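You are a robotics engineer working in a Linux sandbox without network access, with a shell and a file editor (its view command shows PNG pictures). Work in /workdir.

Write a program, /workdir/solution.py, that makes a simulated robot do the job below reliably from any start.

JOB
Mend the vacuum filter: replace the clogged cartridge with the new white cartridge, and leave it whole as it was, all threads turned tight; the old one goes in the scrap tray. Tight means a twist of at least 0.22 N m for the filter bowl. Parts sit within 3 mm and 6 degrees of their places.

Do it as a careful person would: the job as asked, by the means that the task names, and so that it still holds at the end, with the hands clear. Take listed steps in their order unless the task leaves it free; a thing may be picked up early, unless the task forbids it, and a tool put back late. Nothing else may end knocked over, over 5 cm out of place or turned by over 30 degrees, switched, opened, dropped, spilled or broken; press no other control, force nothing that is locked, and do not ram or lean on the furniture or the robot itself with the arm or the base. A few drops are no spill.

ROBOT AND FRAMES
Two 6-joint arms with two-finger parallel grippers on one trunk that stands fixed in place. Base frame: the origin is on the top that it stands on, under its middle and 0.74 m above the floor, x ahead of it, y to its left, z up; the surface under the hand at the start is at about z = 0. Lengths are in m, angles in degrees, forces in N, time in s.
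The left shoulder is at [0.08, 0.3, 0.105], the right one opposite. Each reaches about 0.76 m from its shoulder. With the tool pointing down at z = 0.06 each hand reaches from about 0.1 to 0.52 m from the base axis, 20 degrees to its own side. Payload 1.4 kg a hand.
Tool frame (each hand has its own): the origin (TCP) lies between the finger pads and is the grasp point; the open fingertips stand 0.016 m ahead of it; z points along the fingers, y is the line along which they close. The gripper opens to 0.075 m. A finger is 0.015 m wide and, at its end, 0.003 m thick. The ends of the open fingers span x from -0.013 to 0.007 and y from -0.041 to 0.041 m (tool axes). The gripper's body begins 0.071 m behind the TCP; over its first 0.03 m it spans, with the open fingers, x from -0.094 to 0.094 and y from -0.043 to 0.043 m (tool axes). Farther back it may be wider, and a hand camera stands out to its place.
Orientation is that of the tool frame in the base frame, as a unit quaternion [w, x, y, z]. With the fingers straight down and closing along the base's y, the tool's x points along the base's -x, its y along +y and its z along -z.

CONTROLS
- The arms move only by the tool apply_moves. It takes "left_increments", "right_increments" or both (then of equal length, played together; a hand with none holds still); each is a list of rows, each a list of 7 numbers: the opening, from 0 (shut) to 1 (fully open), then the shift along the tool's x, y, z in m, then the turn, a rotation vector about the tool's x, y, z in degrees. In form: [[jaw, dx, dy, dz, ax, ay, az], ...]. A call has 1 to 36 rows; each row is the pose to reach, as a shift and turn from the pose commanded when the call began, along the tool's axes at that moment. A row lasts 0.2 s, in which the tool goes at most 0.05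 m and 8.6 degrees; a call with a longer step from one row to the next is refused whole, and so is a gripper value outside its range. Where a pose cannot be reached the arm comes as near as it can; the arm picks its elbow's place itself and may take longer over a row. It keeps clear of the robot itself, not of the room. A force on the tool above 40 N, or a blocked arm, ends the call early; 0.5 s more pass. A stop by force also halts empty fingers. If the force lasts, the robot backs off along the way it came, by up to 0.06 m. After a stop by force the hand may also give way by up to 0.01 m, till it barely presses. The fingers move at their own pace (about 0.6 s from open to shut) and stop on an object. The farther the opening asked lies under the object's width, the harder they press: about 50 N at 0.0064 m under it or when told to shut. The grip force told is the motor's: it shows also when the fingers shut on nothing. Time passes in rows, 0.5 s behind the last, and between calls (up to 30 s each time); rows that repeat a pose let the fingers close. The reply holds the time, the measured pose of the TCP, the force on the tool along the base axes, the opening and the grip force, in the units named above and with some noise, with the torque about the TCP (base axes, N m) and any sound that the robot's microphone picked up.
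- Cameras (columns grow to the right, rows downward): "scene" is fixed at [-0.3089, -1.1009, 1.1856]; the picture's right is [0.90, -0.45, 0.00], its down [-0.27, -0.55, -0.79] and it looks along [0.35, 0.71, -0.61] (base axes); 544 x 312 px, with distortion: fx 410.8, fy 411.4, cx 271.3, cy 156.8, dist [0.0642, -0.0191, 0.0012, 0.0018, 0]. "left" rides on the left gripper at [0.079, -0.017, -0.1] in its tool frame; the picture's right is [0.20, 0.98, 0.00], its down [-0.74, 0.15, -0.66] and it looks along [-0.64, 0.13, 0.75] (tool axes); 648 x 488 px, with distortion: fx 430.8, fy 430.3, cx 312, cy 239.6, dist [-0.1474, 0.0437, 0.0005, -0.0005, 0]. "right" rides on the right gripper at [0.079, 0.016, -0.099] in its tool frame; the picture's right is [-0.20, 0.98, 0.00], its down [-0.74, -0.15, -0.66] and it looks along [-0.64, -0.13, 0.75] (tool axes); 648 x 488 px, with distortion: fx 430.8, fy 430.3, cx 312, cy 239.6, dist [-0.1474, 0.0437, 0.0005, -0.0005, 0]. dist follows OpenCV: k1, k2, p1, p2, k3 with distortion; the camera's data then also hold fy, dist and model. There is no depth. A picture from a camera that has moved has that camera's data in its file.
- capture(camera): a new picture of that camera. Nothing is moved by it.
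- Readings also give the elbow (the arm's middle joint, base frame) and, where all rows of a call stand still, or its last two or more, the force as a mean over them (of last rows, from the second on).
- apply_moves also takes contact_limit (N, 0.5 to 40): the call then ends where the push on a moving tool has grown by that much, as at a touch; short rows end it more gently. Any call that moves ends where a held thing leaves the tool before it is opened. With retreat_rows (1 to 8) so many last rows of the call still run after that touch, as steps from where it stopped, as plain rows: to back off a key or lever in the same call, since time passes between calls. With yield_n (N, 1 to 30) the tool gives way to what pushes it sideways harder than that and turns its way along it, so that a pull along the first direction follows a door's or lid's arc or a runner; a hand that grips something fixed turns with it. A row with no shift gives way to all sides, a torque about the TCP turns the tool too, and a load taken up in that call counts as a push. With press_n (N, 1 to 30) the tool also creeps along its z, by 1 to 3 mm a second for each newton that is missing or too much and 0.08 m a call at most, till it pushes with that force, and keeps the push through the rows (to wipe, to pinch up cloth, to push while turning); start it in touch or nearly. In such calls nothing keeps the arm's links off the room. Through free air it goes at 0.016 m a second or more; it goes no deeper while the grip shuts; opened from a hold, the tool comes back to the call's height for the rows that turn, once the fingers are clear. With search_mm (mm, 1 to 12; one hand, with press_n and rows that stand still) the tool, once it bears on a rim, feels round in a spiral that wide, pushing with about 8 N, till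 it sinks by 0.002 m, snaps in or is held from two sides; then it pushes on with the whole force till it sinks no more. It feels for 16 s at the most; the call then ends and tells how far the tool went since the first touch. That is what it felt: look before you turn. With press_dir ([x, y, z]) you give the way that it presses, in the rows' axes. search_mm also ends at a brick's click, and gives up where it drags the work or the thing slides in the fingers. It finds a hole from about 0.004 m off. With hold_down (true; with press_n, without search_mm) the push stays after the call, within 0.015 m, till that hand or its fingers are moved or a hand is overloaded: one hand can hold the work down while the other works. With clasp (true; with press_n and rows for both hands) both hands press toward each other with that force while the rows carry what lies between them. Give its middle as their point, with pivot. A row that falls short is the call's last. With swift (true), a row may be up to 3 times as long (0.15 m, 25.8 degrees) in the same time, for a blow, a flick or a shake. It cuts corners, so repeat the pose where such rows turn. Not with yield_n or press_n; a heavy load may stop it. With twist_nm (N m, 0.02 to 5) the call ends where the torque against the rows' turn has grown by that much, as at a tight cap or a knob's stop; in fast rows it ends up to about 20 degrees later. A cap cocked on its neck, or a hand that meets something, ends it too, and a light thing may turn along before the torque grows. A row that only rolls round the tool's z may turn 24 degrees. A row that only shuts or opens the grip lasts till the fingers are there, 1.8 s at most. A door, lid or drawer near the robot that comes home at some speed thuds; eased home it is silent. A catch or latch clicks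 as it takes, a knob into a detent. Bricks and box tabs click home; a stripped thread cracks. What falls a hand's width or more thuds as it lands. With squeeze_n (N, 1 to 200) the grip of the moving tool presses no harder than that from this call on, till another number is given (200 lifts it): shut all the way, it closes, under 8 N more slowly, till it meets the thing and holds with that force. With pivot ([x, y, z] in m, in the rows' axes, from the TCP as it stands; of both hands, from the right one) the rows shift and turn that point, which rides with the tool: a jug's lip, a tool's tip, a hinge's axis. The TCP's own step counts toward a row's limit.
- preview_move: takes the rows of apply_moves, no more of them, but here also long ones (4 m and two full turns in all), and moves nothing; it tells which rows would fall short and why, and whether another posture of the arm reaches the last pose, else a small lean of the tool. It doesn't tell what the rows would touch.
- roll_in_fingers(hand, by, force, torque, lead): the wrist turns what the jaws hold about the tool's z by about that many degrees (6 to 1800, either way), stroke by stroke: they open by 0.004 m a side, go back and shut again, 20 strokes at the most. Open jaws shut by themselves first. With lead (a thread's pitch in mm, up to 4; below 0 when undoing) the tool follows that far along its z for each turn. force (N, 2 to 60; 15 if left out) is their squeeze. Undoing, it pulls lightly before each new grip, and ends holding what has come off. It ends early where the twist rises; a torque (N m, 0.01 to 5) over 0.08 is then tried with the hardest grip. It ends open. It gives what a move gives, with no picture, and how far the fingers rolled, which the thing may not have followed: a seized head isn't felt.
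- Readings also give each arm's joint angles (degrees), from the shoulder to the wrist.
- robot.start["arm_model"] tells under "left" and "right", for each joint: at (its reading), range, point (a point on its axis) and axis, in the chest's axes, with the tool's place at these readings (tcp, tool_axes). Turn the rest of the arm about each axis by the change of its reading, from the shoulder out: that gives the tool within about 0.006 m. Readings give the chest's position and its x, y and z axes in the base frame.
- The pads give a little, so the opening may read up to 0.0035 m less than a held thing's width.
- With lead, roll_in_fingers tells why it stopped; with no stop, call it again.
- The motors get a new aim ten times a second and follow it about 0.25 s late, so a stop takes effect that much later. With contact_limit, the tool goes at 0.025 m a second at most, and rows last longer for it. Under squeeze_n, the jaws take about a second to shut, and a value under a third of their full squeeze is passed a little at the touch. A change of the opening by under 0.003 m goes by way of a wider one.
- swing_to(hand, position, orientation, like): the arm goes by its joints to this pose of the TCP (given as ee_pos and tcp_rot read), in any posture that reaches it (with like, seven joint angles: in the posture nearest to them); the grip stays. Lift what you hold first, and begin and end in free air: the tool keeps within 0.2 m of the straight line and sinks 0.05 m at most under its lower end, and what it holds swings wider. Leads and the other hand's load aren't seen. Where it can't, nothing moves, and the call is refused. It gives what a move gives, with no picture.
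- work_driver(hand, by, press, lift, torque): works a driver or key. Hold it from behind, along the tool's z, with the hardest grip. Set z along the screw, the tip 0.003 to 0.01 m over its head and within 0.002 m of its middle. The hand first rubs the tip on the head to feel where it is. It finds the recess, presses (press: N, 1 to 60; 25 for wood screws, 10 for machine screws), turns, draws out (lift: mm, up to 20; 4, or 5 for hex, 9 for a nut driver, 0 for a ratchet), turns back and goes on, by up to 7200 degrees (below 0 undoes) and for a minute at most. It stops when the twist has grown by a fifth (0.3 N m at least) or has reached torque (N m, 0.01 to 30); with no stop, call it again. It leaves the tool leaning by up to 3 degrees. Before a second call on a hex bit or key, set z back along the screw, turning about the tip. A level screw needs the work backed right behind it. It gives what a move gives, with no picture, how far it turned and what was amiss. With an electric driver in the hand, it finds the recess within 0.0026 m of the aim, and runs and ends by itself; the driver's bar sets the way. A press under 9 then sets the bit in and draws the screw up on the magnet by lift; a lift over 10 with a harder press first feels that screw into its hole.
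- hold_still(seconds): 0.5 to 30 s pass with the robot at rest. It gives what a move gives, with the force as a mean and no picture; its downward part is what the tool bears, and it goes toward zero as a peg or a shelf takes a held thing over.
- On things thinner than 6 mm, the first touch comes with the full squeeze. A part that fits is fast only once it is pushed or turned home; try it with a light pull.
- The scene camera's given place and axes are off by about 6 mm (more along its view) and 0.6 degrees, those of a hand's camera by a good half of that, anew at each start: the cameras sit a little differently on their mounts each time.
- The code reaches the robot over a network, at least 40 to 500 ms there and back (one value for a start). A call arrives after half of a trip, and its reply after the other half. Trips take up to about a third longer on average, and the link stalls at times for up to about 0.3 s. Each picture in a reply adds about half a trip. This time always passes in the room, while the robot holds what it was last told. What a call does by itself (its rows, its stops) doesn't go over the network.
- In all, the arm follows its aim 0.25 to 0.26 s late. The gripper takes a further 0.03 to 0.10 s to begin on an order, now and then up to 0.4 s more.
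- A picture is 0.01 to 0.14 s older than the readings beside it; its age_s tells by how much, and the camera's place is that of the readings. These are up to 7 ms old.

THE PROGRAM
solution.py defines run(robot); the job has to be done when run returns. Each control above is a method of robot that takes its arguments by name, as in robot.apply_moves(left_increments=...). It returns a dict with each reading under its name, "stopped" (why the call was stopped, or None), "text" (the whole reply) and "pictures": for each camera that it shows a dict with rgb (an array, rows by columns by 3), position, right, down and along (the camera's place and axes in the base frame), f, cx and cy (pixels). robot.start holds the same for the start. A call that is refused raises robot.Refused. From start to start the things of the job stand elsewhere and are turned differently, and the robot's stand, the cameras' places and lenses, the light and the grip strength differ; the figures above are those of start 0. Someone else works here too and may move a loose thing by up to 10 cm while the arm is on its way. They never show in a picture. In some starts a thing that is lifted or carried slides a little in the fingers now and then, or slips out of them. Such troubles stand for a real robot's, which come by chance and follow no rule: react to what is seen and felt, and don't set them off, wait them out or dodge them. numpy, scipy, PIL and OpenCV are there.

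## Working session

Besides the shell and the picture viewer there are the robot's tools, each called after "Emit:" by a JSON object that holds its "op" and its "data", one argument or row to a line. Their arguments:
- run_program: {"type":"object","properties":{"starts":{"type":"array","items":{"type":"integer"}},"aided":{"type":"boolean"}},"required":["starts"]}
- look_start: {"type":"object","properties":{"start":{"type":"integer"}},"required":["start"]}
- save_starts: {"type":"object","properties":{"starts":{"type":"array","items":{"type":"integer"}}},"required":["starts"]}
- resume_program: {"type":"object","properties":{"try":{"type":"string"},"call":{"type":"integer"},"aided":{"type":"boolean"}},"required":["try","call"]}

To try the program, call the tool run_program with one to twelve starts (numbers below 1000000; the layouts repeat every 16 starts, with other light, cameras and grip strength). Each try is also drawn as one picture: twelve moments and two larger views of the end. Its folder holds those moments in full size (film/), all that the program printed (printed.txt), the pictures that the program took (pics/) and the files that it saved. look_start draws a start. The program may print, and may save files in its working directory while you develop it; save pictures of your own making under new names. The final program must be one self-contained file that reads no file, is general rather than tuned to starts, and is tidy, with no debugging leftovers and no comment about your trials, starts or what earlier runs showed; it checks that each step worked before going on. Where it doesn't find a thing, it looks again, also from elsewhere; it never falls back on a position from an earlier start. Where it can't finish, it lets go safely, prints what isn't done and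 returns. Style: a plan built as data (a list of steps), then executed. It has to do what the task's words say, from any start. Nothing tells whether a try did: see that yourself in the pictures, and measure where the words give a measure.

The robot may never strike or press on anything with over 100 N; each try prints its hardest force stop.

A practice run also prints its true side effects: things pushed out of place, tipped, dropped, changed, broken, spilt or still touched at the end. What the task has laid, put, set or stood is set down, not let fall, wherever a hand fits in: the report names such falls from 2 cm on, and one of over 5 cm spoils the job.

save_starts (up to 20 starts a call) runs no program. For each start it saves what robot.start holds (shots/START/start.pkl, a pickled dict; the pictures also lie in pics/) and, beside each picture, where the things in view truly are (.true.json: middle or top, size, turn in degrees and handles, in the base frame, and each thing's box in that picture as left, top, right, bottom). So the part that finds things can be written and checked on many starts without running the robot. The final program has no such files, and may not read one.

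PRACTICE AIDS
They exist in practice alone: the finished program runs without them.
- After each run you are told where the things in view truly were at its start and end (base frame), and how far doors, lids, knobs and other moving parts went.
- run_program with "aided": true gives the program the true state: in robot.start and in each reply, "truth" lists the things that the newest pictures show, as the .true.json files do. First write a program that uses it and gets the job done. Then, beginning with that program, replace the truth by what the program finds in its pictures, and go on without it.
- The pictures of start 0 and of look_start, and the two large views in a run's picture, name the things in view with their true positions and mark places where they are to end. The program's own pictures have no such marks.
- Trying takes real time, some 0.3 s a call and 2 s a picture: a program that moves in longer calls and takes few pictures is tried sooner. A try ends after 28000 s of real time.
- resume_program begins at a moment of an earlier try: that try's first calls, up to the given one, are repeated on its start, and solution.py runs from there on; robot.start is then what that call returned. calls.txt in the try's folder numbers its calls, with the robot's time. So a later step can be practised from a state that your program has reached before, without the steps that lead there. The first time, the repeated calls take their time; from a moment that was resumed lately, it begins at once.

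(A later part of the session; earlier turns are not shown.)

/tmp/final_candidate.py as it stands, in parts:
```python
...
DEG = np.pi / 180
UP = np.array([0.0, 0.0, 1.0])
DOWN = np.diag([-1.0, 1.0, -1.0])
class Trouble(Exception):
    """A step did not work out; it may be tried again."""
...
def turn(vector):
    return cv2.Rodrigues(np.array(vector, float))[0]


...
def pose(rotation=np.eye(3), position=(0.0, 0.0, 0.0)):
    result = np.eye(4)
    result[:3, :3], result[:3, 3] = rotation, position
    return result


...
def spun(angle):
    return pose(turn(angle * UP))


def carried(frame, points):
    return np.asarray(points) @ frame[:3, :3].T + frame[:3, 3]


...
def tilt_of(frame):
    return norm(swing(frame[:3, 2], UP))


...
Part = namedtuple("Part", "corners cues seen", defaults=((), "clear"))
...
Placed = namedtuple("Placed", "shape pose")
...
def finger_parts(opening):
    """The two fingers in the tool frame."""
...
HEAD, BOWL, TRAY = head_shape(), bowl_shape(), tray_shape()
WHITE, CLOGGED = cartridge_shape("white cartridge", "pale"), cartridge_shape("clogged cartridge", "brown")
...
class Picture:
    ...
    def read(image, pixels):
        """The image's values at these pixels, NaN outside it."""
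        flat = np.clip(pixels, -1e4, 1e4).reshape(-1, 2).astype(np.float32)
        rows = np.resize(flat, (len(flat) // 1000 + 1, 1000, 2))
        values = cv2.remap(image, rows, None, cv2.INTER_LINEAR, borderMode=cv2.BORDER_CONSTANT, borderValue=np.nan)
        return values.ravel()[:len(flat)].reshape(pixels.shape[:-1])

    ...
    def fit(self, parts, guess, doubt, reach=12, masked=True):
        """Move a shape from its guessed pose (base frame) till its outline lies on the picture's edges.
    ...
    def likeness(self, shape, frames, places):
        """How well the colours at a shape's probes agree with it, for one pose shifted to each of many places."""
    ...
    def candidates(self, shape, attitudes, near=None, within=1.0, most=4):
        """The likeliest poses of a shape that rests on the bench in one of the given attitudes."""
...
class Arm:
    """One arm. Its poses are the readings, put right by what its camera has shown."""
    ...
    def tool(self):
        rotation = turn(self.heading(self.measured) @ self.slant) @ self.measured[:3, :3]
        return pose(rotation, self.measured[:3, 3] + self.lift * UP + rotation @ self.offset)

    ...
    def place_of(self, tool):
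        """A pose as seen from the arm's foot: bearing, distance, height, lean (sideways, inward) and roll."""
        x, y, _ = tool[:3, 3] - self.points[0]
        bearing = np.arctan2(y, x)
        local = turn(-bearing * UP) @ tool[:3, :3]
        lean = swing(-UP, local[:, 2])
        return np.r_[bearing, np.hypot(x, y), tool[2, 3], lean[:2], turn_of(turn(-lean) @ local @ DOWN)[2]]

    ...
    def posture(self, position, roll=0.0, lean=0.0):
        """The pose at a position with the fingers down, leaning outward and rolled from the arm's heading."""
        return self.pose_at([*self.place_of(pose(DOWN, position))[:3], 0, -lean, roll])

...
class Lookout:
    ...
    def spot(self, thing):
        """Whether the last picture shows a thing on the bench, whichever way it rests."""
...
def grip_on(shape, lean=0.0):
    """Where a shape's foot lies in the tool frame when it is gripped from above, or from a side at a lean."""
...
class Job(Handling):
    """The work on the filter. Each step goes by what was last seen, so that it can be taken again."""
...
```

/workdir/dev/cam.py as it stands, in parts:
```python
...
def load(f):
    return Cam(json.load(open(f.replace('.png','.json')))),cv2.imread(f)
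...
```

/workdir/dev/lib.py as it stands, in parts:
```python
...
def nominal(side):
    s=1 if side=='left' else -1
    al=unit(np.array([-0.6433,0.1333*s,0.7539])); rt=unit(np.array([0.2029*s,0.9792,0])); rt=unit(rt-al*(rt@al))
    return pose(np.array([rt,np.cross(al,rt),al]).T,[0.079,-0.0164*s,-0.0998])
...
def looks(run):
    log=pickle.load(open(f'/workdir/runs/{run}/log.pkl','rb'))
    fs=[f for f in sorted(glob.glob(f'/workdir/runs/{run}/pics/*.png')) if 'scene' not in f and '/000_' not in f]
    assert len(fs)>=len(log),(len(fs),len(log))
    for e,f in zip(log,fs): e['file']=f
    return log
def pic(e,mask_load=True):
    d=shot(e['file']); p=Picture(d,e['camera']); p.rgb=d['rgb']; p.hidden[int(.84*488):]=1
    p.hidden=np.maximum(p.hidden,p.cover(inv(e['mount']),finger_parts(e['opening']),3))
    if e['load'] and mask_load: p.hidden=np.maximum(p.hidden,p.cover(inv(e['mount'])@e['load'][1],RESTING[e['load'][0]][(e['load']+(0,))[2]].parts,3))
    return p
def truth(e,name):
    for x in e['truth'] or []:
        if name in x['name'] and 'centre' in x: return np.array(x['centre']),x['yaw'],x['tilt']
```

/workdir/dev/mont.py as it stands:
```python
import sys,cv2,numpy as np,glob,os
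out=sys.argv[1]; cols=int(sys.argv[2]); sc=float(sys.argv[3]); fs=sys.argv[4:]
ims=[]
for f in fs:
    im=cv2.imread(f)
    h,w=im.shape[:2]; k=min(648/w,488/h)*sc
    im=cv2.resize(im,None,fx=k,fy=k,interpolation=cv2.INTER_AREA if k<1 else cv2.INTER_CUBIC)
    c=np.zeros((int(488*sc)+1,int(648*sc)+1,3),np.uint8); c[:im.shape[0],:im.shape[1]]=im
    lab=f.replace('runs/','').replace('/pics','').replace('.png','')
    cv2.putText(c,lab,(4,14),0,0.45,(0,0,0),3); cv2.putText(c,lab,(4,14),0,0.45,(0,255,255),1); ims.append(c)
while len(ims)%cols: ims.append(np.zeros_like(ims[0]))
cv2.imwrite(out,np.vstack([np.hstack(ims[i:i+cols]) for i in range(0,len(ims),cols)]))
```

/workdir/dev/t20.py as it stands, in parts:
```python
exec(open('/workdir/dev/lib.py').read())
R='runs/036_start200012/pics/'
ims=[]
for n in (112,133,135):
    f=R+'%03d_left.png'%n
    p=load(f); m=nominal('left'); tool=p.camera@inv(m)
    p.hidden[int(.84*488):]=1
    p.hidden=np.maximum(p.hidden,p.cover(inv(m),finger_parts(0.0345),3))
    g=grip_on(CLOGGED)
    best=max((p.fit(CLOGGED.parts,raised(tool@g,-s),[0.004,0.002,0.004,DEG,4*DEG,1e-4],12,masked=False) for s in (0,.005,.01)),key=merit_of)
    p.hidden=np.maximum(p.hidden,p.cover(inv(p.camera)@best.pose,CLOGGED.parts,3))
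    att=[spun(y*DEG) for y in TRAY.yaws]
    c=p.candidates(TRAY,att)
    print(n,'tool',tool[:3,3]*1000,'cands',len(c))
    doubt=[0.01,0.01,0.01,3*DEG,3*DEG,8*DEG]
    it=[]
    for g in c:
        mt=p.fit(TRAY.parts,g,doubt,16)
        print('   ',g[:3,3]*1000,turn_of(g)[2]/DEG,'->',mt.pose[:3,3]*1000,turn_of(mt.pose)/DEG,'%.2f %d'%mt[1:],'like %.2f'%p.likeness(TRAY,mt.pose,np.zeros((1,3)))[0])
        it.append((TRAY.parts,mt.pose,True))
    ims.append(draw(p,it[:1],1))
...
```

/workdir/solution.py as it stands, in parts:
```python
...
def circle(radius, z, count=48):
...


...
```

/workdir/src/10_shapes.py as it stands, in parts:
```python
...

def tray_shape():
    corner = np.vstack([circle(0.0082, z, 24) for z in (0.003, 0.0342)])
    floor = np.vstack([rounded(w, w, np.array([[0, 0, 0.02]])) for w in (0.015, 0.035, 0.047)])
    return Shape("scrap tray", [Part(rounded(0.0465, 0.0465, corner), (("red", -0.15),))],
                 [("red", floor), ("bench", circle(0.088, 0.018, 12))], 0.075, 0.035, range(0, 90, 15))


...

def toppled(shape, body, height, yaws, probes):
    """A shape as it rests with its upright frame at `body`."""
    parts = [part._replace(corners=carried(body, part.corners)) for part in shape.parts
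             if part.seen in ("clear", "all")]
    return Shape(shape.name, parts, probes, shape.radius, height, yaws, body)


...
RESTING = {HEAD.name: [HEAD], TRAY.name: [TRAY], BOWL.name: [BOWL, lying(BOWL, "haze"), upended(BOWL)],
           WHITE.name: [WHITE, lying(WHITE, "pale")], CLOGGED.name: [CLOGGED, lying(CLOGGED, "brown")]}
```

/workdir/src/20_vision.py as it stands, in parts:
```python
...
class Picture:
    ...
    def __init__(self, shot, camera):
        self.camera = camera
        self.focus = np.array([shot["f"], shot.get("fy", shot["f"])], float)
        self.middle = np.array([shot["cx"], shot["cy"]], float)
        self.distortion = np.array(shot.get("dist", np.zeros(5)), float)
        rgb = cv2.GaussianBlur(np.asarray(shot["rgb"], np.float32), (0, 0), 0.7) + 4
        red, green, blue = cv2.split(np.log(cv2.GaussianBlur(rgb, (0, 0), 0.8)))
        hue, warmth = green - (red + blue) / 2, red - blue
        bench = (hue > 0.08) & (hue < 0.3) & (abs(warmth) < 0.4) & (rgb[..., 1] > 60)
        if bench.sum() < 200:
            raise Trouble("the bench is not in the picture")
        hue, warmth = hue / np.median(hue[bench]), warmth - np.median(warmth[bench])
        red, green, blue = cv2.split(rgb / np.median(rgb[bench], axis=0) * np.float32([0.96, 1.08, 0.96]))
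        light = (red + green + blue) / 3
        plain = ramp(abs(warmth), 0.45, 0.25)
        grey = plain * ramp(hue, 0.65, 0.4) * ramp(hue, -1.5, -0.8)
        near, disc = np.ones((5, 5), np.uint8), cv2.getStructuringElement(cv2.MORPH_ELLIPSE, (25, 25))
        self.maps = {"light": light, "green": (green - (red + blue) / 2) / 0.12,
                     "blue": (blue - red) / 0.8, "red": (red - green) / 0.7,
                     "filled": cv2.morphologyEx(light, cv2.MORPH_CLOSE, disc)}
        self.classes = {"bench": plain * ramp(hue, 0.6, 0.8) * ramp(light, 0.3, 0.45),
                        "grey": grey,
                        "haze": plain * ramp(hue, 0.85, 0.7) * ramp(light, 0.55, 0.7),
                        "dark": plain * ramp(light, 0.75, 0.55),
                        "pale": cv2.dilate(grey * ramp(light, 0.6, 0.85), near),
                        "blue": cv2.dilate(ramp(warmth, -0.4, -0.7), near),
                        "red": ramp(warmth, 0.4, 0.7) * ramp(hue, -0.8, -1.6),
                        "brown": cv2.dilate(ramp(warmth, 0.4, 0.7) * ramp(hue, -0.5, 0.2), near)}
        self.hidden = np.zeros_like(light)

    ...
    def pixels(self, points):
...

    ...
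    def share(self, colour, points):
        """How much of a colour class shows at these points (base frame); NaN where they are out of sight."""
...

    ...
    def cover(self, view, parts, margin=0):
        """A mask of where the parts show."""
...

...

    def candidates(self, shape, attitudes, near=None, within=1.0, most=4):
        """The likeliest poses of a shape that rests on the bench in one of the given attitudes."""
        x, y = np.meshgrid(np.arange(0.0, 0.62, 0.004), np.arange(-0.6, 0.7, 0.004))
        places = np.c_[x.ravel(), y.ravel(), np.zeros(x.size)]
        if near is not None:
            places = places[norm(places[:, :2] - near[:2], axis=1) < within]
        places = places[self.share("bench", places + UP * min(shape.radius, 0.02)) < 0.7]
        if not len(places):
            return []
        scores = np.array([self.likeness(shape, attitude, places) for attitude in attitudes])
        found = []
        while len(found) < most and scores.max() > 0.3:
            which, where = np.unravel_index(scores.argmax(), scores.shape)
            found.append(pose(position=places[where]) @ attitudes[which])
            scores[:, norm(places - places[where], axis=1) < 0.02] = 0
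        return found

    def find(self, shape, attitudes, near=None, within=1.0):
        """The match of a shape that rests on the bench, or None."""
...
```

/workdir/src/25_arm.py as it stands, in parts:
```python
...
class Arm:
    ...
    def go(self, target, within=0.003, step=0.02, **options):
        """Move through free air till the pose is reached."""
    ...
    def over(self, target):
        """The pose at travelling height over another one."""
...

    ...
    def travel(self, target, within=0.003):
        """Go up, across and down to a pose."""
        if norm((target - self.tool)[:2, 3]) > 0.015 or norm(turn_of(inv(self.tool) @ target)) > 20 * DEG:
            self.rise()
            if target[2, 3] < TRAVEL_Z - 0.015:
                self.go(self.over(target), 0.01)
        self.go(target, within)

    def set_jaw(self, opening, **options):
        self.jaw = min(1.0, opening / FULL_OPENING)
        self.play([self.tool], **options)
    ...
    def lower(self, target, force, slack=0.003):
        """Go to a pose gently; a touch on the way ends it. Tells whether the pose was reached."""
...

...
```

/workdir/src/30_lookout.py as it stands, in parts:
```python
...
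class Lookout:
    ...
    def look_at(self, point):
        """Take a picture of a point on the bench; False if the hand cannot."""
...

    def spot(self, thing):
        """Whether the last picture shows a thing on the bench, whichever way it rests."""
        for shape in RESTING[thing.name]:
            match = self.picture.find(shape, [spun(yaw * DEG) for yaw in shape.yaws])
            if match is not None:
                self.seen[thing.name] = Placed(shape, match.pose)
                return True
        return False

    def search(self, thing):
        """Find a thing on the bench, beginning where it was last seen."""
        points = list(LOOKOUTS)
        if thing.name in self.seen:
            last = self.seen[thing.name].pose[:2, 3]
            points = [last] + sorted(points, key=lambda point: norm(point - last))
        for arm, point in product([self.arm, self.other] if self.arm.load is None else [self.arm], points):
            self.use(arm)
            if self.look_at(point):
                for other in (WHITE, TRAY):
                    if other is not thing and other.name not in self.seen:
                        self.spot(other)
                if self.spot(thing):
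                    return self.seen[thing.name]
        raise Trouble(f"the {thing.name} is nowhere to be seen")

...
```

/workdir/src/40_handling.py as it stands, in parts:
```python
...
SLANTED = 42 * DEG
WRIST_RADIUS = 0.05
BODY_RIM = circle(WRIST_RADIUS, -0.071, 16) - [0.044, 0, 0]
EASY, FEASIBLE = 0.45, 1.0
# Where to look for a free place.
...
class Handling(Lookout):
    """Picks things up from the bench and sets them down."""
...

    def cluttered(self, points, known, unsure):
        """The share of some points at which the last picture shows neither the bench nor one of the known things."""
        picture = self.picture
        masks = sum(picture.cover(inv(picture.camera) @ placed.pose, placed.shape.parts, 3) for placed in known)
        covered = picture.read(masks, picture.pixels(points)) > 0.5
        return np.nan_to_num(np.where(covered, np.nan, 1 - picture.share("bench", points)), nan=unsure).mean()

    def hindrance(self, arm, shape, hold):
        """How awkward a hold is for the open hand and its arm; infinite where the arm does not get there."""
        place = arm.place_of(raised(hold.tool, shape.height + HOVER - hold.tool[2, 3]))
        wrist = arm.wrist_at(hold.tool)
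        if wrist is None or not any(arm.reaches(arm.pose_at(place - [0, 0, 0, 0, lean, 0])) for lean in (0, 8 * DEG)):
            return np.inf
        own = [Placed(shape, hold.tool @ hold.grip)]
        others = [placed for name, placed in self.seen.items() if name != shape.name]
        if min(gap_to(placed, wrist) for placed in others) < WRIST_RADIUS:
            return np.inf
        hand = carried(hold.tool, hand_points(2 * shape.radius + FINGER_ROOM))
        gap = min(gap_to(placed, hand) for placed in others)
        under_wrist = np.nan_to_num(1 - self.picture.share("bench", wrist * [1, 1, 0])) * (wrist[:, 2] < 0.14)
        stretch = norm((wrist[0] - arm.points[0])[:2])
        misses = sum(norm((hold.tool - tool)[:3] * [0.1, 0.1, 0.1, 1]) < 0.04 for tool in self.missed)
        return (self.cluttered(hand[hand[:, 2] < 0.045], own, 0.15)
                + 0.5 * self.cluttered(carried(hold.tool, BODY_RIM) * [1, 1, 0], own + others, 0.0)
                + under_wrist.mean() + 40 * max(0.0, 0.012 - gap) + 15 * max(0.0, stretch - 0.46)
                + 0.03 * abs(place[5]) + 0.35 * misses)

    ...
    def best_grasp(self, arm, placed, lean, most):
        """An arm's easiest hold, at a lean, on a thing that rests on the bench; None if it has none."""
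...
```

View /tmp/m5.png

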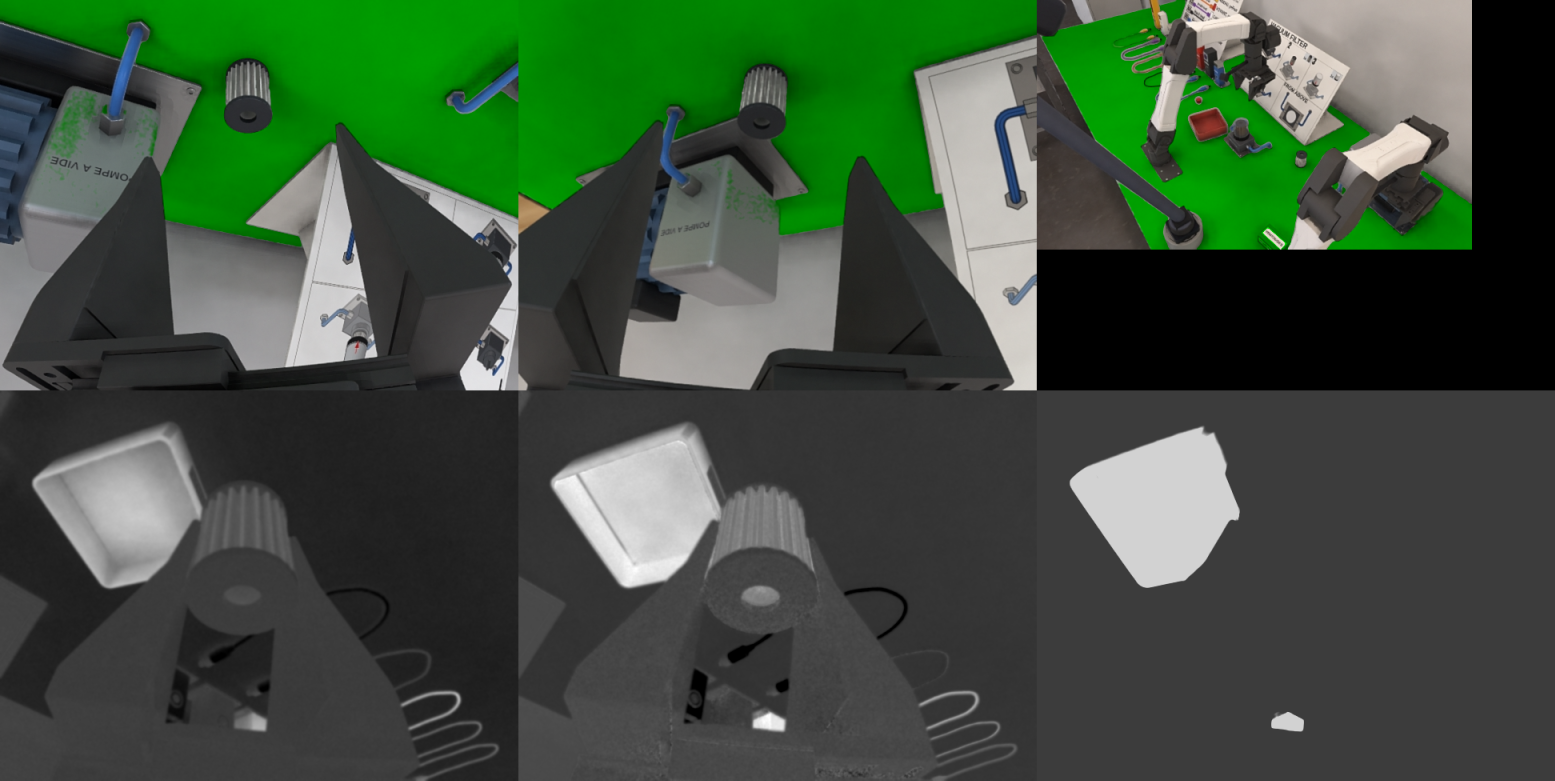

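```bash
cd /workdir && cat > dev/t22.py <<'EOF'
exec(open('/workdir/dev/lib.py').read())
import multiprocessing as mp
cv2.setNumThreads(1)
runs=[f.split('/')[3] for f in sorted(glob.glob('/workdir/runs/*/log.pkl'))]
runs=[r for r in runs if int(r[:3])>=13]
def variants():
    c=TRAY.parts[0].corners
    V={'old':(("red",-0.15),),'low':(("red",-0.07),),'clip.2':(("c2",-0.07),),'clip.35':(("c35",-0.08),),'both':(("red",-0.15),("c2",-0.08))}
    return {k:TRAY._replace(parts=[Part(c,v)]) for k,v in V.items()}
def one(run):
    out=[]
    try: L=looks(run)
    except AssertionError: return out
    for e in L:
        try: p=pic(e)
        except Exception: continue
        red=(p.classes['red']*(p.hidden<.5)).sum()
        if red<9000: continue
        p.maps['c2']=np.minimum(p.maps['red'],0.2); p.maps['c35']=np.minimum(p.maps['red'],0.35)
        c=p.candidates(TRAY,[spun(y*DEG) for y in TRAY.yaws])
        doubt=[0.01,0.01,0.01,3*DEG,3*DEG,8*DEG]
        r={}
        for k,s in variants().items():
            ms=[p.fit(s.parts,g,doubt,16) for g in c]
            ms=[m for m in ms if p.likeness(s,m.pose,np.zeros((1,3)))[0]>.48]
            ok=[m for m in ms if m.share>.6 and m.count>30]
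            m=max(ok or ms,key=merit_of,default=None)
            r[k]=None if m is None else (bool(ok),m.share,m.count,m.pose)
        out.append((run,e['file'],red,truth(e,'scrap'),r))
    return out
if __name__=='__main__':
    with mp.Pool(2) as P: R=sum(P.map(one,runs,1),[])
    pickle.dump(R,open('/tmp/tray.pkl','wb'))
    print(len(R))
    np.set_printoptions(precision=2)
    for k in variants():
        ok=[x for x in R if x[4][k] and x[4][k][0]]
        z=np.array([x[4][k][3][2,3] for x in ok])*1000; t=np.array([tilt_of(x[4][k][3]) for x in ok])/DEG
        print(k,len(ok),'share p10/50',np.percentile([x[4][k][1] for x in ok],[10,50]),'z',np.percentile(z,[1,10,50,90,99]),'tilt',np.percentile(t,[50,90,99]))
EOF
time python3 dev/t22.py
```

```text
519
old 253 share p10/50 [0.71 0.91] z [-10.9   -4.03  -0.15   2.32   6.58] tilt [0.81 1.95 6.17]
low 252 share p10/50 [0.84 0.99] z [-15.17  -4.94  -0.07   2.52   6.38] tilt [0.73 2.2  6.32]
clip.2 258 share p10/50 [0.92 1.  ] z [-9.36 -3.62  2.53  4.98  8.62] tilt [1.11 2.11 6.18]
clip.35 251 share p10/50 [0.9  0.99] z [-8.26 -4.25  1.61  4.18  7.4 ] tilt [1.12 2.26 6.57]
both 259 share p10/50 [0.94 1.  ] z [-8.33 -4.26  0.57  3.62  8.27] tilt [0.94 2.12 5.41]
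real	1m59.600s
user	3m34.873s
sys	0m1.869s
```

```bash
cd /workdir && python3 - <<'EOF'
import pickle,numpy as np
R=pickle.load(open('/tmp/tray.pkl','rb'))
for lo,hi in ((9,13),(13,17),(17,22),(22,30),(30,50),(50,300)):
    S=[x for x in R if lo*1000<=x[2]<hi*1000]
    print(lo,hi,len(S),{k:sum(bool(x[4][k] and x[4][k][0]) for x in S) for k in ('old','clip.2','both')}, 'nocand',sum(x[4]['both'] is None for x in S))
F=[x for x in R if x[2]>17000 and not (x[4]['both'] and x[4]['both'][0])]
print(len(F)); import random; random.seed(1); random.shuffle(F)
open('/tmp/fl.txt','w').write(' '.join(x[1].replace('/workdir/','') for x in F[:12]))
print([(x[4]['both'] and (round(x[4]['both'][1],2),x[4]['both'][2])) for x in F[:12]])
EOF
python3 dev/mont.py /tmp/m6.png 4 0.45 $(cat /tmp/fl.txt)
```

```text
9 13 167 {'old': 24, 'clip.2': 27, 'both': 27} nocand 23
13 17 138 {'old': 46, 'clip.2': 50, 'both': 50} nocand 21
17 22 81 {'old': 56, 'clip.2': 55, 'both': 56} nocand 0
22 30 78 {'old': 76, 'clip.2': 76, 'both': 76} nocand 0
30 50 32 {'old': 29, 'clip.2': 29, 'both': 29} nocand 0
50 300 23 {'old': 22, 'clip.2': 21, 'both': 21} nocand 0
32
[(0.08, 15), (0.49, 55), (0.15, 13), (0.0, 0), (0.15, 14), (0.14, 13), (0.49, 55), (0.26, 34), (0.44, 42), (0.27, 36), (0.21, 18), (0.38, 48)]
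```

View /tmp/m6.png

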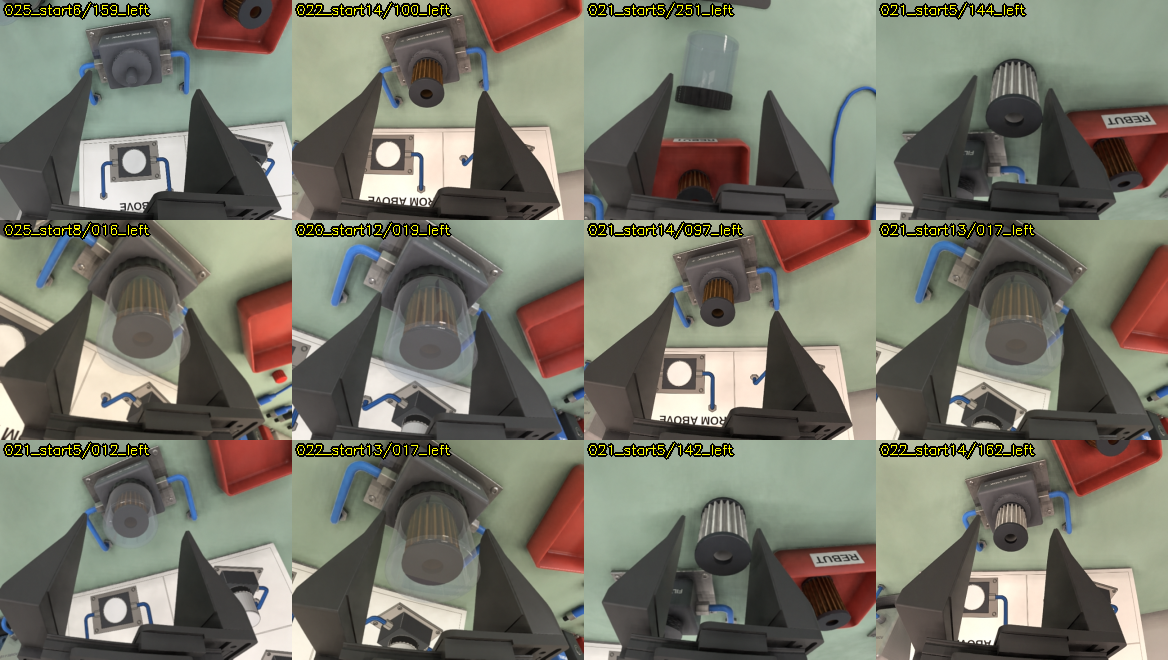

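```bash
cd /workdir && md5sum solution.py && cp -r src /tmp/src_v1 && python3 - <<'EOF'
import re
def sub(f,a,b):
    s=open(f).read(); assert s.count(a)==1,(f,a,s.count(a)); open(f,'w').write(s.replace(a,b))
sub('src/10_shapes.py','''def tray_shape():
    corner = np.vstack([circle(0.0082, z, 24) for z in (0.003, 0.0342)])
''','''def tray_shape():
    """A square tray. Toward their foot its walls mirror the bench, and only a tinge of their red is left."""
    corner = np.vstack([circle(0.0082, z, 24) for z in (0.003, 0.0342)])
''')
sub('src/10_shapes.py','''(("red", -0.15),))],''','''(("red", -0.15), ("tinge", -0.08)))],''')
sub('src/20_vision.py','''"blue": (blue - red) / 0.8, "red": (red - green) / 0.7,
''','''"blue": (blue - red) / 0.8, "red": (red - green) / 0.7, "tinge": np.minimum((red - green) / 0.7, 0.2),
''')
EOF
python3 dev/t20.py; awk 'length>120' src/*.py
```

```text
76cd10b4029419b34ebc82d35e243b36  solution.py
112 tool [236.6 331.9 158.9] cands 4
    [284. 384.   0.] 75.00000000000001 -> [281.  373.6   6. ] [ 0.  -0.3 67.8] 0.87 114 like 0.84
    [264. 388.   0.] 45.0 -> [268.6 382.4  -3.5] [-0.1  0.2 47. ] 0.11 14 like 0.70
    [256. 432.   0.] 14.999999999999998 -> [256. 432.   0.] [ 0.  0. 15.] 0.00 0 like 0.73
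    [268. 448.   0.] 14.999999999999998 -> [271.9 439.7  -9. ] [-0.6  0.7 16.6] 0.09 12 like 0.62
133 tool [174.  394.5 155.6] cands 4
    [292. 380.   0.] 75.00000000000001 -> [282.9 385.3   6.3] [-1.2 -2.7 66.9] 0.96 135 like 0.90
    [304. 396.   0.] 60.00000000000001 -> [295.9 391.6  -4.2] [-0.5  0.2 65.2] 0.50 65 like 0.88
    [308. 368.   0.] 60.00000000000001 -> [309.9 373.8   7.3] [-0.1 -1.  67.5] 0.28 44 like 0.64
    [284. 400.   0.] 60.00000000000001 -> [282.8 385.3   6.3] [-1.2 -2.7 66.9] 0.96 134 like 0.90
135 tool [167.2 232.6 157. ] cands 4
    [276. 364.   0.] 75.00000000000001 -> [276.2 367.4   1.2] [ 3.2 -0.4 69.4] 0.78 116 like 0.96
    [296. 360.   0.] 75.00000000000001 -> [277.5 367.8   0.1] [ 3.9 -0.8 69.5] 0.81 119 like 0.96
    [268. 344.   0.] 45.0 -> [270.4 351.9   2.3] [-0.1  0.4 49.3] 0.12 19 like 0.86
    [288. 380.   0.] 60.00000000000001 -> [277.2 368.2  -0.4] [ 3.  -1.8 68.9] 0.79 117 like 0.96
                     "blue": (blue - red) / 0.8, "red": (red - green) / 0.7, "tinge": np.minimum((red - green) / 0.7, 0.2),
```

```bash
cd /workdir && grep -l "hindrance\|best_grasp" dev/*.py; ls shots | head -30 | tr '\n' ' '; for f in $(grep -l "best_grasp" dev/t*.py | tail -1); do cat $f; done; grep -h "best_grasp" runs/02[1-5]*/log.txt | awk '{print $2,$4,$6,($7=="None"?"None":"ok")}' | sort | uniq -c
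```

```text
dev/hooks.py
0 1 10 11 12 13 14 15 2 3 4 5 6 7 8 9      37 left -45  ok
      2 left -45 1.18 ok
      2 left -45 1.19 ok
      2 left -45 1.31 ok
     10 left -45 1.32 ok
      4 left -45 1.33 ok
      6 left -45 1.34 ok
      6 left -45 1.35 ok
      2 left -45 1.36 ok
      1 left -45 1.38 ok
     74 left 0  ok
      1 left 0 0.01 ok
      2 left 0 0.03 ok
      1 left 0 0.04 ok
      4 left 0 0.07 ok
      5 left 0 0.08 ok
     12 left 0 0.09 ok
      7 left 0 0.10 ok
      1 left 0 0.12 ok
      1 left 0 0.13 ok
      1 left 0 0.17 ok
      2 left 0 0.18 ok
      1 left 0 0.19 ok
      1 left 0 0.22 ok
      1 left 0 0.25 ok
      1 left 0 0.27 ok
      5 left 0 0.45 None
     43 left 0 0.45 ok
     54 left 42 0.32 None
      7 left 42 0.32 ok
      8 left 42 0.45 None
     12 left 42 0.45 ok
    141 left 45  ok
      1 left 45 0.10 ok
     32 left 45 0.32 None
      4 left 45 0.32 ok
      1 left 45 0.36 ok
      1 left 45 0.37 ok
      1 left 45 0.38 ok
      2 left 45 0.39 ok
      1 left 45 0.41 ok
      3 left 45 0.45 None
      8 left 45 0.45 ok
      1 right -42 0.45 None
     37 right -45  ok
     73 right 0  ok
      1 right 0 0.41 ok
      4 right 0 0.45 None
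      5 right 0 0.45 ok
      1 right 0 1.00 ok
      1 right 42 0.45 None
      2 right 42 0.45 ok
     72 right 45  ok
      1 right 45 0.10 ok
```

```bash
cd /workdir && python3 - <<'EOF'
def sub(f,a,b):
    s=open(f).read(); assert s.count(a)==1,(f,a,s.count(a)); open(f,'w').write(s.replace(a,b))
sub('src/20_vision.py','''        self.maps = {"light": light, "green": (green - (red + blue) / 2) / 0.12,
                     "blue": (blue - red) / 0.8, "red": (red - green) / 0.7, "tinge": np.minimum((red - green) / 0.7, 0.2),
''','''        self.maps = {"light": light, "green": (green - (red + blue) / 2) / 0.12, "blue": (blue - red) / 0.8,
                     "red": (red - green) / 0.7, "tinge": np.minimum((red - green) / 0.7, 0.2),
''')
sub('src/40_handling.py','''BODY_RIM = circle(WRIST_RADIUS, -0.071, 16) - [0.044, 0, 0]
''','''# The outline of the gripper's body and of its camera, with some room to spare.
BODY_RIM = np.vstack([circle(0.06, -0.071, 16) - [0.044, 0, 0], circle(0.03, -0.075, 8) + [0.075, 0, 0]])
''')
sub('src/40_handling.py','''    def cluttered(self, points, known, unsure):
        """The share of some points at which the last picture shows neither the bench nor one of the known things."""
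        picture = self.picture
        masks = sum(picture.cover(inv(picture.camera) @ placed.pose, placed.shape.parts, 3) for placed in known)
        covered = picture.read(masks, picture.pixels(points)) > 0.5
        return np.nan_to_num(np.where(covered, np.nan, 1 - picture.share("bench", points)), nan=unsure).mean()
''','''    def clutter(self, points, known):
        """How far the last picture shows something else than the bench at some points; NaN behind the known things."""
        picture = self.picture
        masks = sum(picture.cover(inv(picture.camera) @ placed.pose, placed.shape.parts, 3) for placed in known)
        return np.where(picture.read(masks, picture.pixels(points)) > 0.5, np.nan, 1 - picture.share("bench", points))

    def overhang(self, points, known):
        """The share of some points under which something tall stands, for the bench shows at no height there."""
        columns = self.clutter(points * [1, 1, 0] + np.linspace(0, 0.08, 5)[:, None, None] * UP, known)
        return np.mean(np.fmin.reduce(columns) > 0.3)
''')
sub('src/40_handling.py','''        return (self.cluttered(hand[hand[:, 2] < 0.045], own, 0.15)
                + 0.5 * self.cluttered(carried(hold.tool, BODY_RIM) * [1, 1, 0], own + others, 0.0)
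''','''        return (np.nan_to_num(self.clutter(hand[hand[:, 2] < 0.045], own), nan=0.15).mean()
                + 4 * self.overhang(carried(hold.tool, BODY_RIM), own + others)
''')
EOF
cat > dev/t23.py <<'EOF'
exec(open('/workdir/dev/lib.py').read())
import multiprocessing as mp
cv2.setNumThreads(1)
class Fake:
    start=pickle.load(open('/workdir/shots/0/start.pkl','rb'))
Arm.keeps_clear=lambda s,t:True
OLD=circle(0.05,-0.071,16)-[0.044,0,0]
new_over=Handling.overhang
def costs(job,arm,placed,lean):
    out=[]
    got=[]
    def easiest(arm,shape,holds,most): got.extend(holds); return iter(())
    job.easiest=easiest; job.best_grasp(arm,placed,lean,1); del job.easiest
    for h in got:
        c=job.hindrance(arm,placed.shape,h)
        if np.isfinite(c):
            known=[Placed(placed.shape,h.tool@h.grip)]+[p for n,p in job.seen.items() if n!=placed.shape.name]
            o=4*job.overhang(carried(h.tool,BODY_RIM),known)
            old=c-o+0.5*np.nan_to_num(job.clutter(carried(h.tool,OLD)*[1,1,0],known)).mean()
            out.append((old,c,arm.place_of(h.tool)[5]/DEG))
    return np.array(out).reshape(-1,3)
def one(run):
    try: L=looks(run)
    except AssertionError: return []
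    job=Job(Fake); out=[]
    for i,e in enumerate(L):
        if 'found' in e and HEAD.name not in job.seen: job.seen[HEAD.name]=Placed(HEAD,e['found'])
        if e['load'] or e['tool'][2,3]<0.14 or HEAD.name not in job.seen: continue
        try: job.picture=pic(e)
        except Exception: continue
        job.spot(TRAY)
        for thing in (WHITE,BOWL):
            if job.spot(thing):
                pl=job.seen[thing.name]; uv=job.picture.pixels(pl.pose[:3,3])
                if abs(uv[0]-324)>90 or pl.shape is not thing: continue
                arm=job.arms[e['side']=='right']; C=costs(job,arm,pl,0.0)
                if len(C): out.append((e['file'],thing.name[:5],pl.pose[:2,3],C[C[:,0].argmin()],C[C[:,1].argmin()]))
    return out
if __name__=='__main__':
    if len(sys.argv)>1:
        np.set_printoptions(precision=2)
        for n in (137,164,186):
            job=Job(Fake); p=job.picture=load('runs/036_start180006/pics/%d_right.png'%n); m=nominal('right')
            p.hidden[int(.84*488):]=1; p.hidden=np.maximum(p.hidden,p.cover(inv(m),finger_parts(0.075),3))
            job.seen[HEAD.name]=Placed(HEAD,pose(turn(0*UP),[.32,.2,0])); job.spot(WHITE); pl=job.seen[WHITE.name]; print(n,pl.pose[:3,3])
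            for lean in (0,SLANTED): print(costs(job,job.arms[1],pl,lean).T)
        sys.exit()
    runs=[f.split('/')[3] for f in sorted(glob.glob('/workdir/runs/*/log.pkl'))]
    with mp.Pool(2) as P: R=sum(P.map(one,[r for r in runs if int(r[:3])>=17],1),[])
    pickle.dump(R,open('/tmp/holds.pkl','wb')); np.set_printoptions(precision=2)
    print(len(R),'old easy',sum(r[3][0]<EASY for r in R),'new easy',sum(r[4][1]<EASY for r in R),'roll changed',sum(abs(r[3][2]-r[4][2])>5 for r in R))
    for r in R:
        if r[4][1]>0.3 or abs(r[3][2]-r[4][2])>25: print(r[0][14:],*r[1:])
EOF
python3 dev/t23.py x; time python3 dev/t23.py
```

```text
137 [ 0.45 -0.06 -0.01]
[[   0.38    0.25    0.36    0.2     0.53    0.14    0.6     0.62    0.58    0.56    0.51    0.43    0.37    0.25    0.38    0.2     0.36]
 [   0.86    0.92    0.91    1.03    1.04    0.64    0.97    0.72    0.58    0.56    0.51    0.93    0.85    0.92    0.86    1.03    0.91]
 [-100.     80.    -80.    100.    -60.    120.    -40.    -20.     -0.     20.     40.     60.   -120.     80.   -100.    100.    -80.  ]]
[[   1.47    0.16]
 [   2.13    0.16]
 [-100.    100.  ]]
164 [ 0.45 -0.06 -0.01]
[[   0.37    0.24    0.33    0.19    0.51    0.14    0.59    0.61    0.57    0.55    0.49    0.4     0.35    0.24    0.37    0.19    0.33]
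 [   0.86    1.07    0.88    1.02    0.86    0.47    0.96    0.88    0.57    0.55    0.49    0.9     0.67    1.07    0.86    1.02    0.88]
 [-100.     80.    -80.    100.    -60.    120.    -40.    -20.      0.     20.     40.     60.   -120.     80.   -100.    100.    -80.  ]]
[[   1.42    0.15]
 [   1.76    0.15]
 [-100.    100.  ]]
186 [ 0.45 -0.06 -0.01]
[[   0.37    0.24    0.33    0.18    0.52    0.14    0.59    0.61    0.57    0.56    0.52    0.4     0.35    0.24    0.37    0.18    0.33]
 [   0.86    0.91    0.88    1.01    1.03    0.64    0.97    0.88    0.57    0.56    0.5     1.07    0.83    0.91    0.86    1.01    0.88]
 [-100.     80.    -80.    100.    -60.    120.    -40.    -20.      0.     20.     40.     60.   -120.     80.   -100.    100.    -80.  ]]
[[   1.34    0.15]
 [   2.01    0.15]
 [-100.    100.  ]]
54 old easy 52 new easy 42 roll changed 13
020_start0/pics/120_left.png bowl [0.24 0.07] [ 0.17  0.5  80.  ] [  0.28   0.28 -80.  ]
021_start14/pics/266_left.png white [ 0.05 -0.17] [   0.15    0.48 -120.  ] [   0.15    0.48 -120.  ]
022_start0/pics/114_left.png bowl [0.24 0.07] [ 0.16  0.5  80.  ] [  0.19   0.19 -80.  ]
023_start1/pics/195_left.png bowl [ 0.17 -0.06] [ 0.15  0.48 60.  ] [  0.16   0.1  -40.  ]
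023_start12/pics/154_right.png white [0.14 0.05] [  0.48   0.48 120.  ] [  0.48   0.48 120.  ]
023_start12/pics/178_right.png white [0.15 0.05] [  0.69   0.69 120.  ] [  0.69   0.69 120.  ]
023_start9/pics/006_left.png white [0.37 0.18] [  0.23   1.07 100.  ] [  0.25   0.57 120.  ]
023_start9/pics/008_left.png white [0.38 0.18] [  0.23   0.57 120.  ] [  0.23   0.57 120.  ]
023_start9/pics/088_left.png white [0.38 0.18] [  0.23   0.56 120.  ] [  0.23   0.56 120.  ]
023_start9/pics/089_left.png white [0.38 0.18] [  0.23   0.56 120.  ] [  0.23   0.56 120.  ]
023_start9/pics/121_left.png white [0.38 0.17] [   0.2    1.2 -120. ] [  0.25   0.75 -80.  ]
025_start10/pics/129_right.png white [ 0.34 -0.14] [0.06 0.33 0.  ] [ 0.1  0.1 60. ]
025_start6/pics/149_left.png white [0.42 0.01] [   0.14    0.3  -120.  ] [  0.18   0.18 120.  ]
025_start6/pics/161_left.png white [0.42 0.07] [   0.1     0.77 -120.  ] [  0.16   0.16 -20.  ]
025_start9/pics/006_left.png white [0.37 0.18] [  0.23   1.07 100.  ] [  0.25   0.74 120.  ]
025_start9/pics/008_left.png white [0.38 0.18] [  0.23   0.57 120.  ] [  0.23   0.57 120.  ]
025_start9/pics/093_left.png white [0.38 0.18] [  0.21   0.55 120.  ] [  0.21   0.55 120.  ]
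025_start9/pics/126_left.png white [0.38 0.17] [   0.2    1.2 -120. ] [  0.28   0.78 120.  ]
037_start180006/pics/127_left.png white [0.42 0.01] [   0.14    0.31 -120.  ] [  0.18   0.18 120.  ]
real	4m43.840s
user	9m12.651s
sys	0m1.233s
```

```bash
cd /workdir && cat > dev/t24.py <<'EOF'
src=open('/workdir/dev/t23.py').read().split("if __name__")[0]; exec(src)
ims=[]
for run,n,thing,roll in (('025_start9','093',WHITE,120),('025_start9','126',WHITE,-120),('020_start0','120',BOWL,80),('025_start6','161',WHITE,-120),('025_start10','129',WHITE,0),('023_start1','195',BOWL,60)):
    L=looks(run); job=Job(Fake)
    job.seen[HEAD.name]=Placed(HEAD,next(e['found'] for e in L if 'found' in e))
    e=next(e for e in L if '/%s_'%n in e['file']); p=job.picture=pic(e); job.spot(TRAY); job.spot(thing); pl=job.seen[thing.name]
    arm=job.arms[e['side']=='right']; tool=arm.posture(pl.pose[:3,3]*[1,1,0],roll*DEG)@pose(DOWN)@inv(grip_on(thing))
    P=carried(tool,BODY_RIM); col=P*[1,1,0]+np.linspace(0,.08,5)[:,None,None]*UP
    c=job.clutter(col,list(job.seen.values())); bad=np.fmin.reduce(c)>.3; uv=p.pixels(col); im=p.rgb[...,::-1].copy()
    for j in range(len(P)):
        cv2.circle(im,tuple(uv[0,j].astype(int).tolist()),4,(0,0,255) if bad[j] else (0,255,255),-1)
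        if bad[j]:
            for i in range(1,5): cv2.circle(im,tuple(uv[i,j].astype(int).tolist()),2,(255,0,255) if np.isnan(c[i,j]) else (0,0,255),-1)
    ims.append(im)
cv2.imwrite('/tmp/m7.png',cv2.resize(np.vstack([np.hstack(ims[:3]),np.hstack(ims[3:])]),None,fx=.8,fy=.8,interpolation=cv2.INTER_AREA))
EOF
python3 dev/t24.py
```

```text
(no output)
```

View /tmp/m7.png

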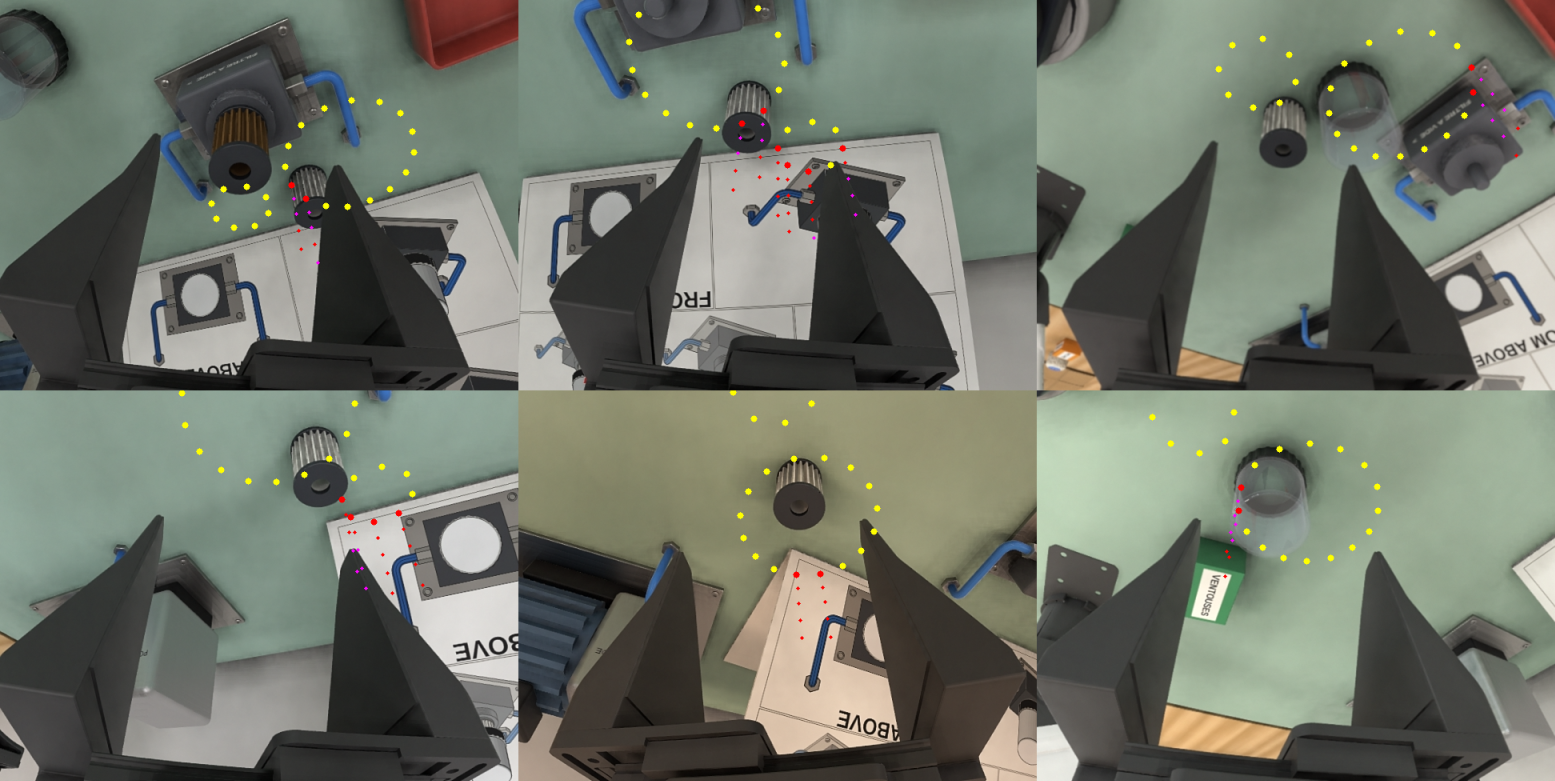

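```bash
cd /workdir && python3 - <<'EOF'
def sub(f,a,b):
    s=open(f).read(); assert s.count(a)==1,(f,a,s.count(a)); open(f,'w').write(s.replace(a,b))
sub('src/40_handling.py','''        return np.mean(np.fmin.reduce(columns) > 0.3)
''','''        return np.mean((columns[0] > 0.3) & (np.fmin.reduce(columns) > 0.3))
''')
sub('src/25_arm.py','''        """Go up, across and down to a pose."""
''','''        """Go up, across and gently down to a pose."""
''')
sub('src/25_arm.py','''                self.go(self.over(target), 0.01)
        self.go(target, within)
''','''                self.go(self.over(target), 0.01)
        if self.tool[2, 3] - target[2, 3] > 0.015 and not self.lower(target, 12, 0.006):
            raise Trouble(f"something is in the way under the {self.side} hand")
        self.go(target, within)
''')
sub('src/30_lookout.py','''    def search(self, thing):
''','''    def look_closer(self, thing):
        """Look straight at the place where the last picture has a thing's colours, if any; True if it is there."""
        for shape in RESTING[thing.name]:
            for guess in self.picture.candidates(shape, attitudes_of(shape), most=1, least=0.6):
                return self.look_at(guess[:3, 3]) and self.spot(thing)
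        return False

    def search(self, thing):
''')
sub('src/30_lookout.py','''                if self.spot(thing):
                    return self.seen''','''                if self.spot(thing) or self.look_closer(thing):
                    return self.seen''')
sub('src/30_lookout.py','''self.picture.find(shape, [spun(yaw * DEG) for yaw in shape.yaws])''','''self.picture.find(shape, attitudes_of(shape))''')
sub('src/10_shapes.py','''def toppled(''','''def attitudes_of(shape):
    return [spun(yaw * DEG) for yaw in shape.yaws]


def toppled(''')
sub('src/20_vision.py','''within=1.0, most=4):''','''within=1.0, most=4, least=0.3):''')
sub('src/20_vision.py','''scores.max() > 0.3:''','''scores.max() > least:''')
EOF
sed -i 's/if int(r\[:3\])>=17\]/if int(r[:3])>=22]/' dev/t23.py; python3 dev/t23.py x | head -8;  time python3 dev/t23.py
```

```text
137 [ 0.45 -0.06 -0.01]
[[   0.38    0.25    0.36    0.2     0.53    0.14    0.6     0.62    0.58    0.56    0.51    0.43    0.37    0.25    0.38    0.2     0.36]
 [   0.86    0.92    0.91    1.03    1.04    0.64    0.97    0.72    0.58    0.56    0.51    0.93    0.85    0.92    0.86    1.03    0.91]
 [-100.     80.    -80.    100.    -60.    120.    -40.    -20.     -0.     20.     40.     60.   -120.     80.   -100.    100.    -80.  ]]
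[[   1.47    0.16]
 [   2.13    0.16]
 [-100.    100.  ]]
164 [ 0.45 -0.06 -0.01]
45 old easy 43 new easy 43 roll changed 10
023_start1/pics/195_left.png bowl [ 0.17 -0.06] [ 0.15  0.15 60.  ] [  0.16   0.1  -40.  ]
023_start12/pics/154_right.png white [0.14 0.05] [  0.48   0.48 120.  ] [  0.48   0.48 120.  ]
023_start12/pics/178_right.png white [0.15 0.05] [  0.69   0.69 120.  ] [  0.69   0.69 120.  ]
023_start9/pics/121_left.png white [0.38 0.17] [   0.2     0.86 -120.  ] [  0.25   0.25 -80.  ]
025_start10/pics/129_right.png white [ 0.34 -0.14] [0.06 0.33 0.  ] [ 0.1  0.1 60. ]
025_start6/pics/149_left.png white [0.42 0.01] [   0.14    0.3  -120.  ] [  0.18   0.18 120.  ]
025_start6/pics/161_left.png white [0.42 0.07] [   0.1    0.6 -120. ] [  0.11   0.11 -40.  ]
025_start9/pics/006_left.png white [0.37 0.18] [  0.23   0.57 100.  ] [  0.25   0.4  120.  ]
025_start9/pics/126_left.png white [0.38 0.17] [   0.2     0.86 -120.  ] [  0.25   0.25 -80.  ]
037_start180006/pics/127_left.png white [0.42 0.01] [   0.14    0.31 -120.  ] [  0.18   0.18 120.  ]
real	1m55.746s
user	3m48.259s
sys	0m0.352s
```

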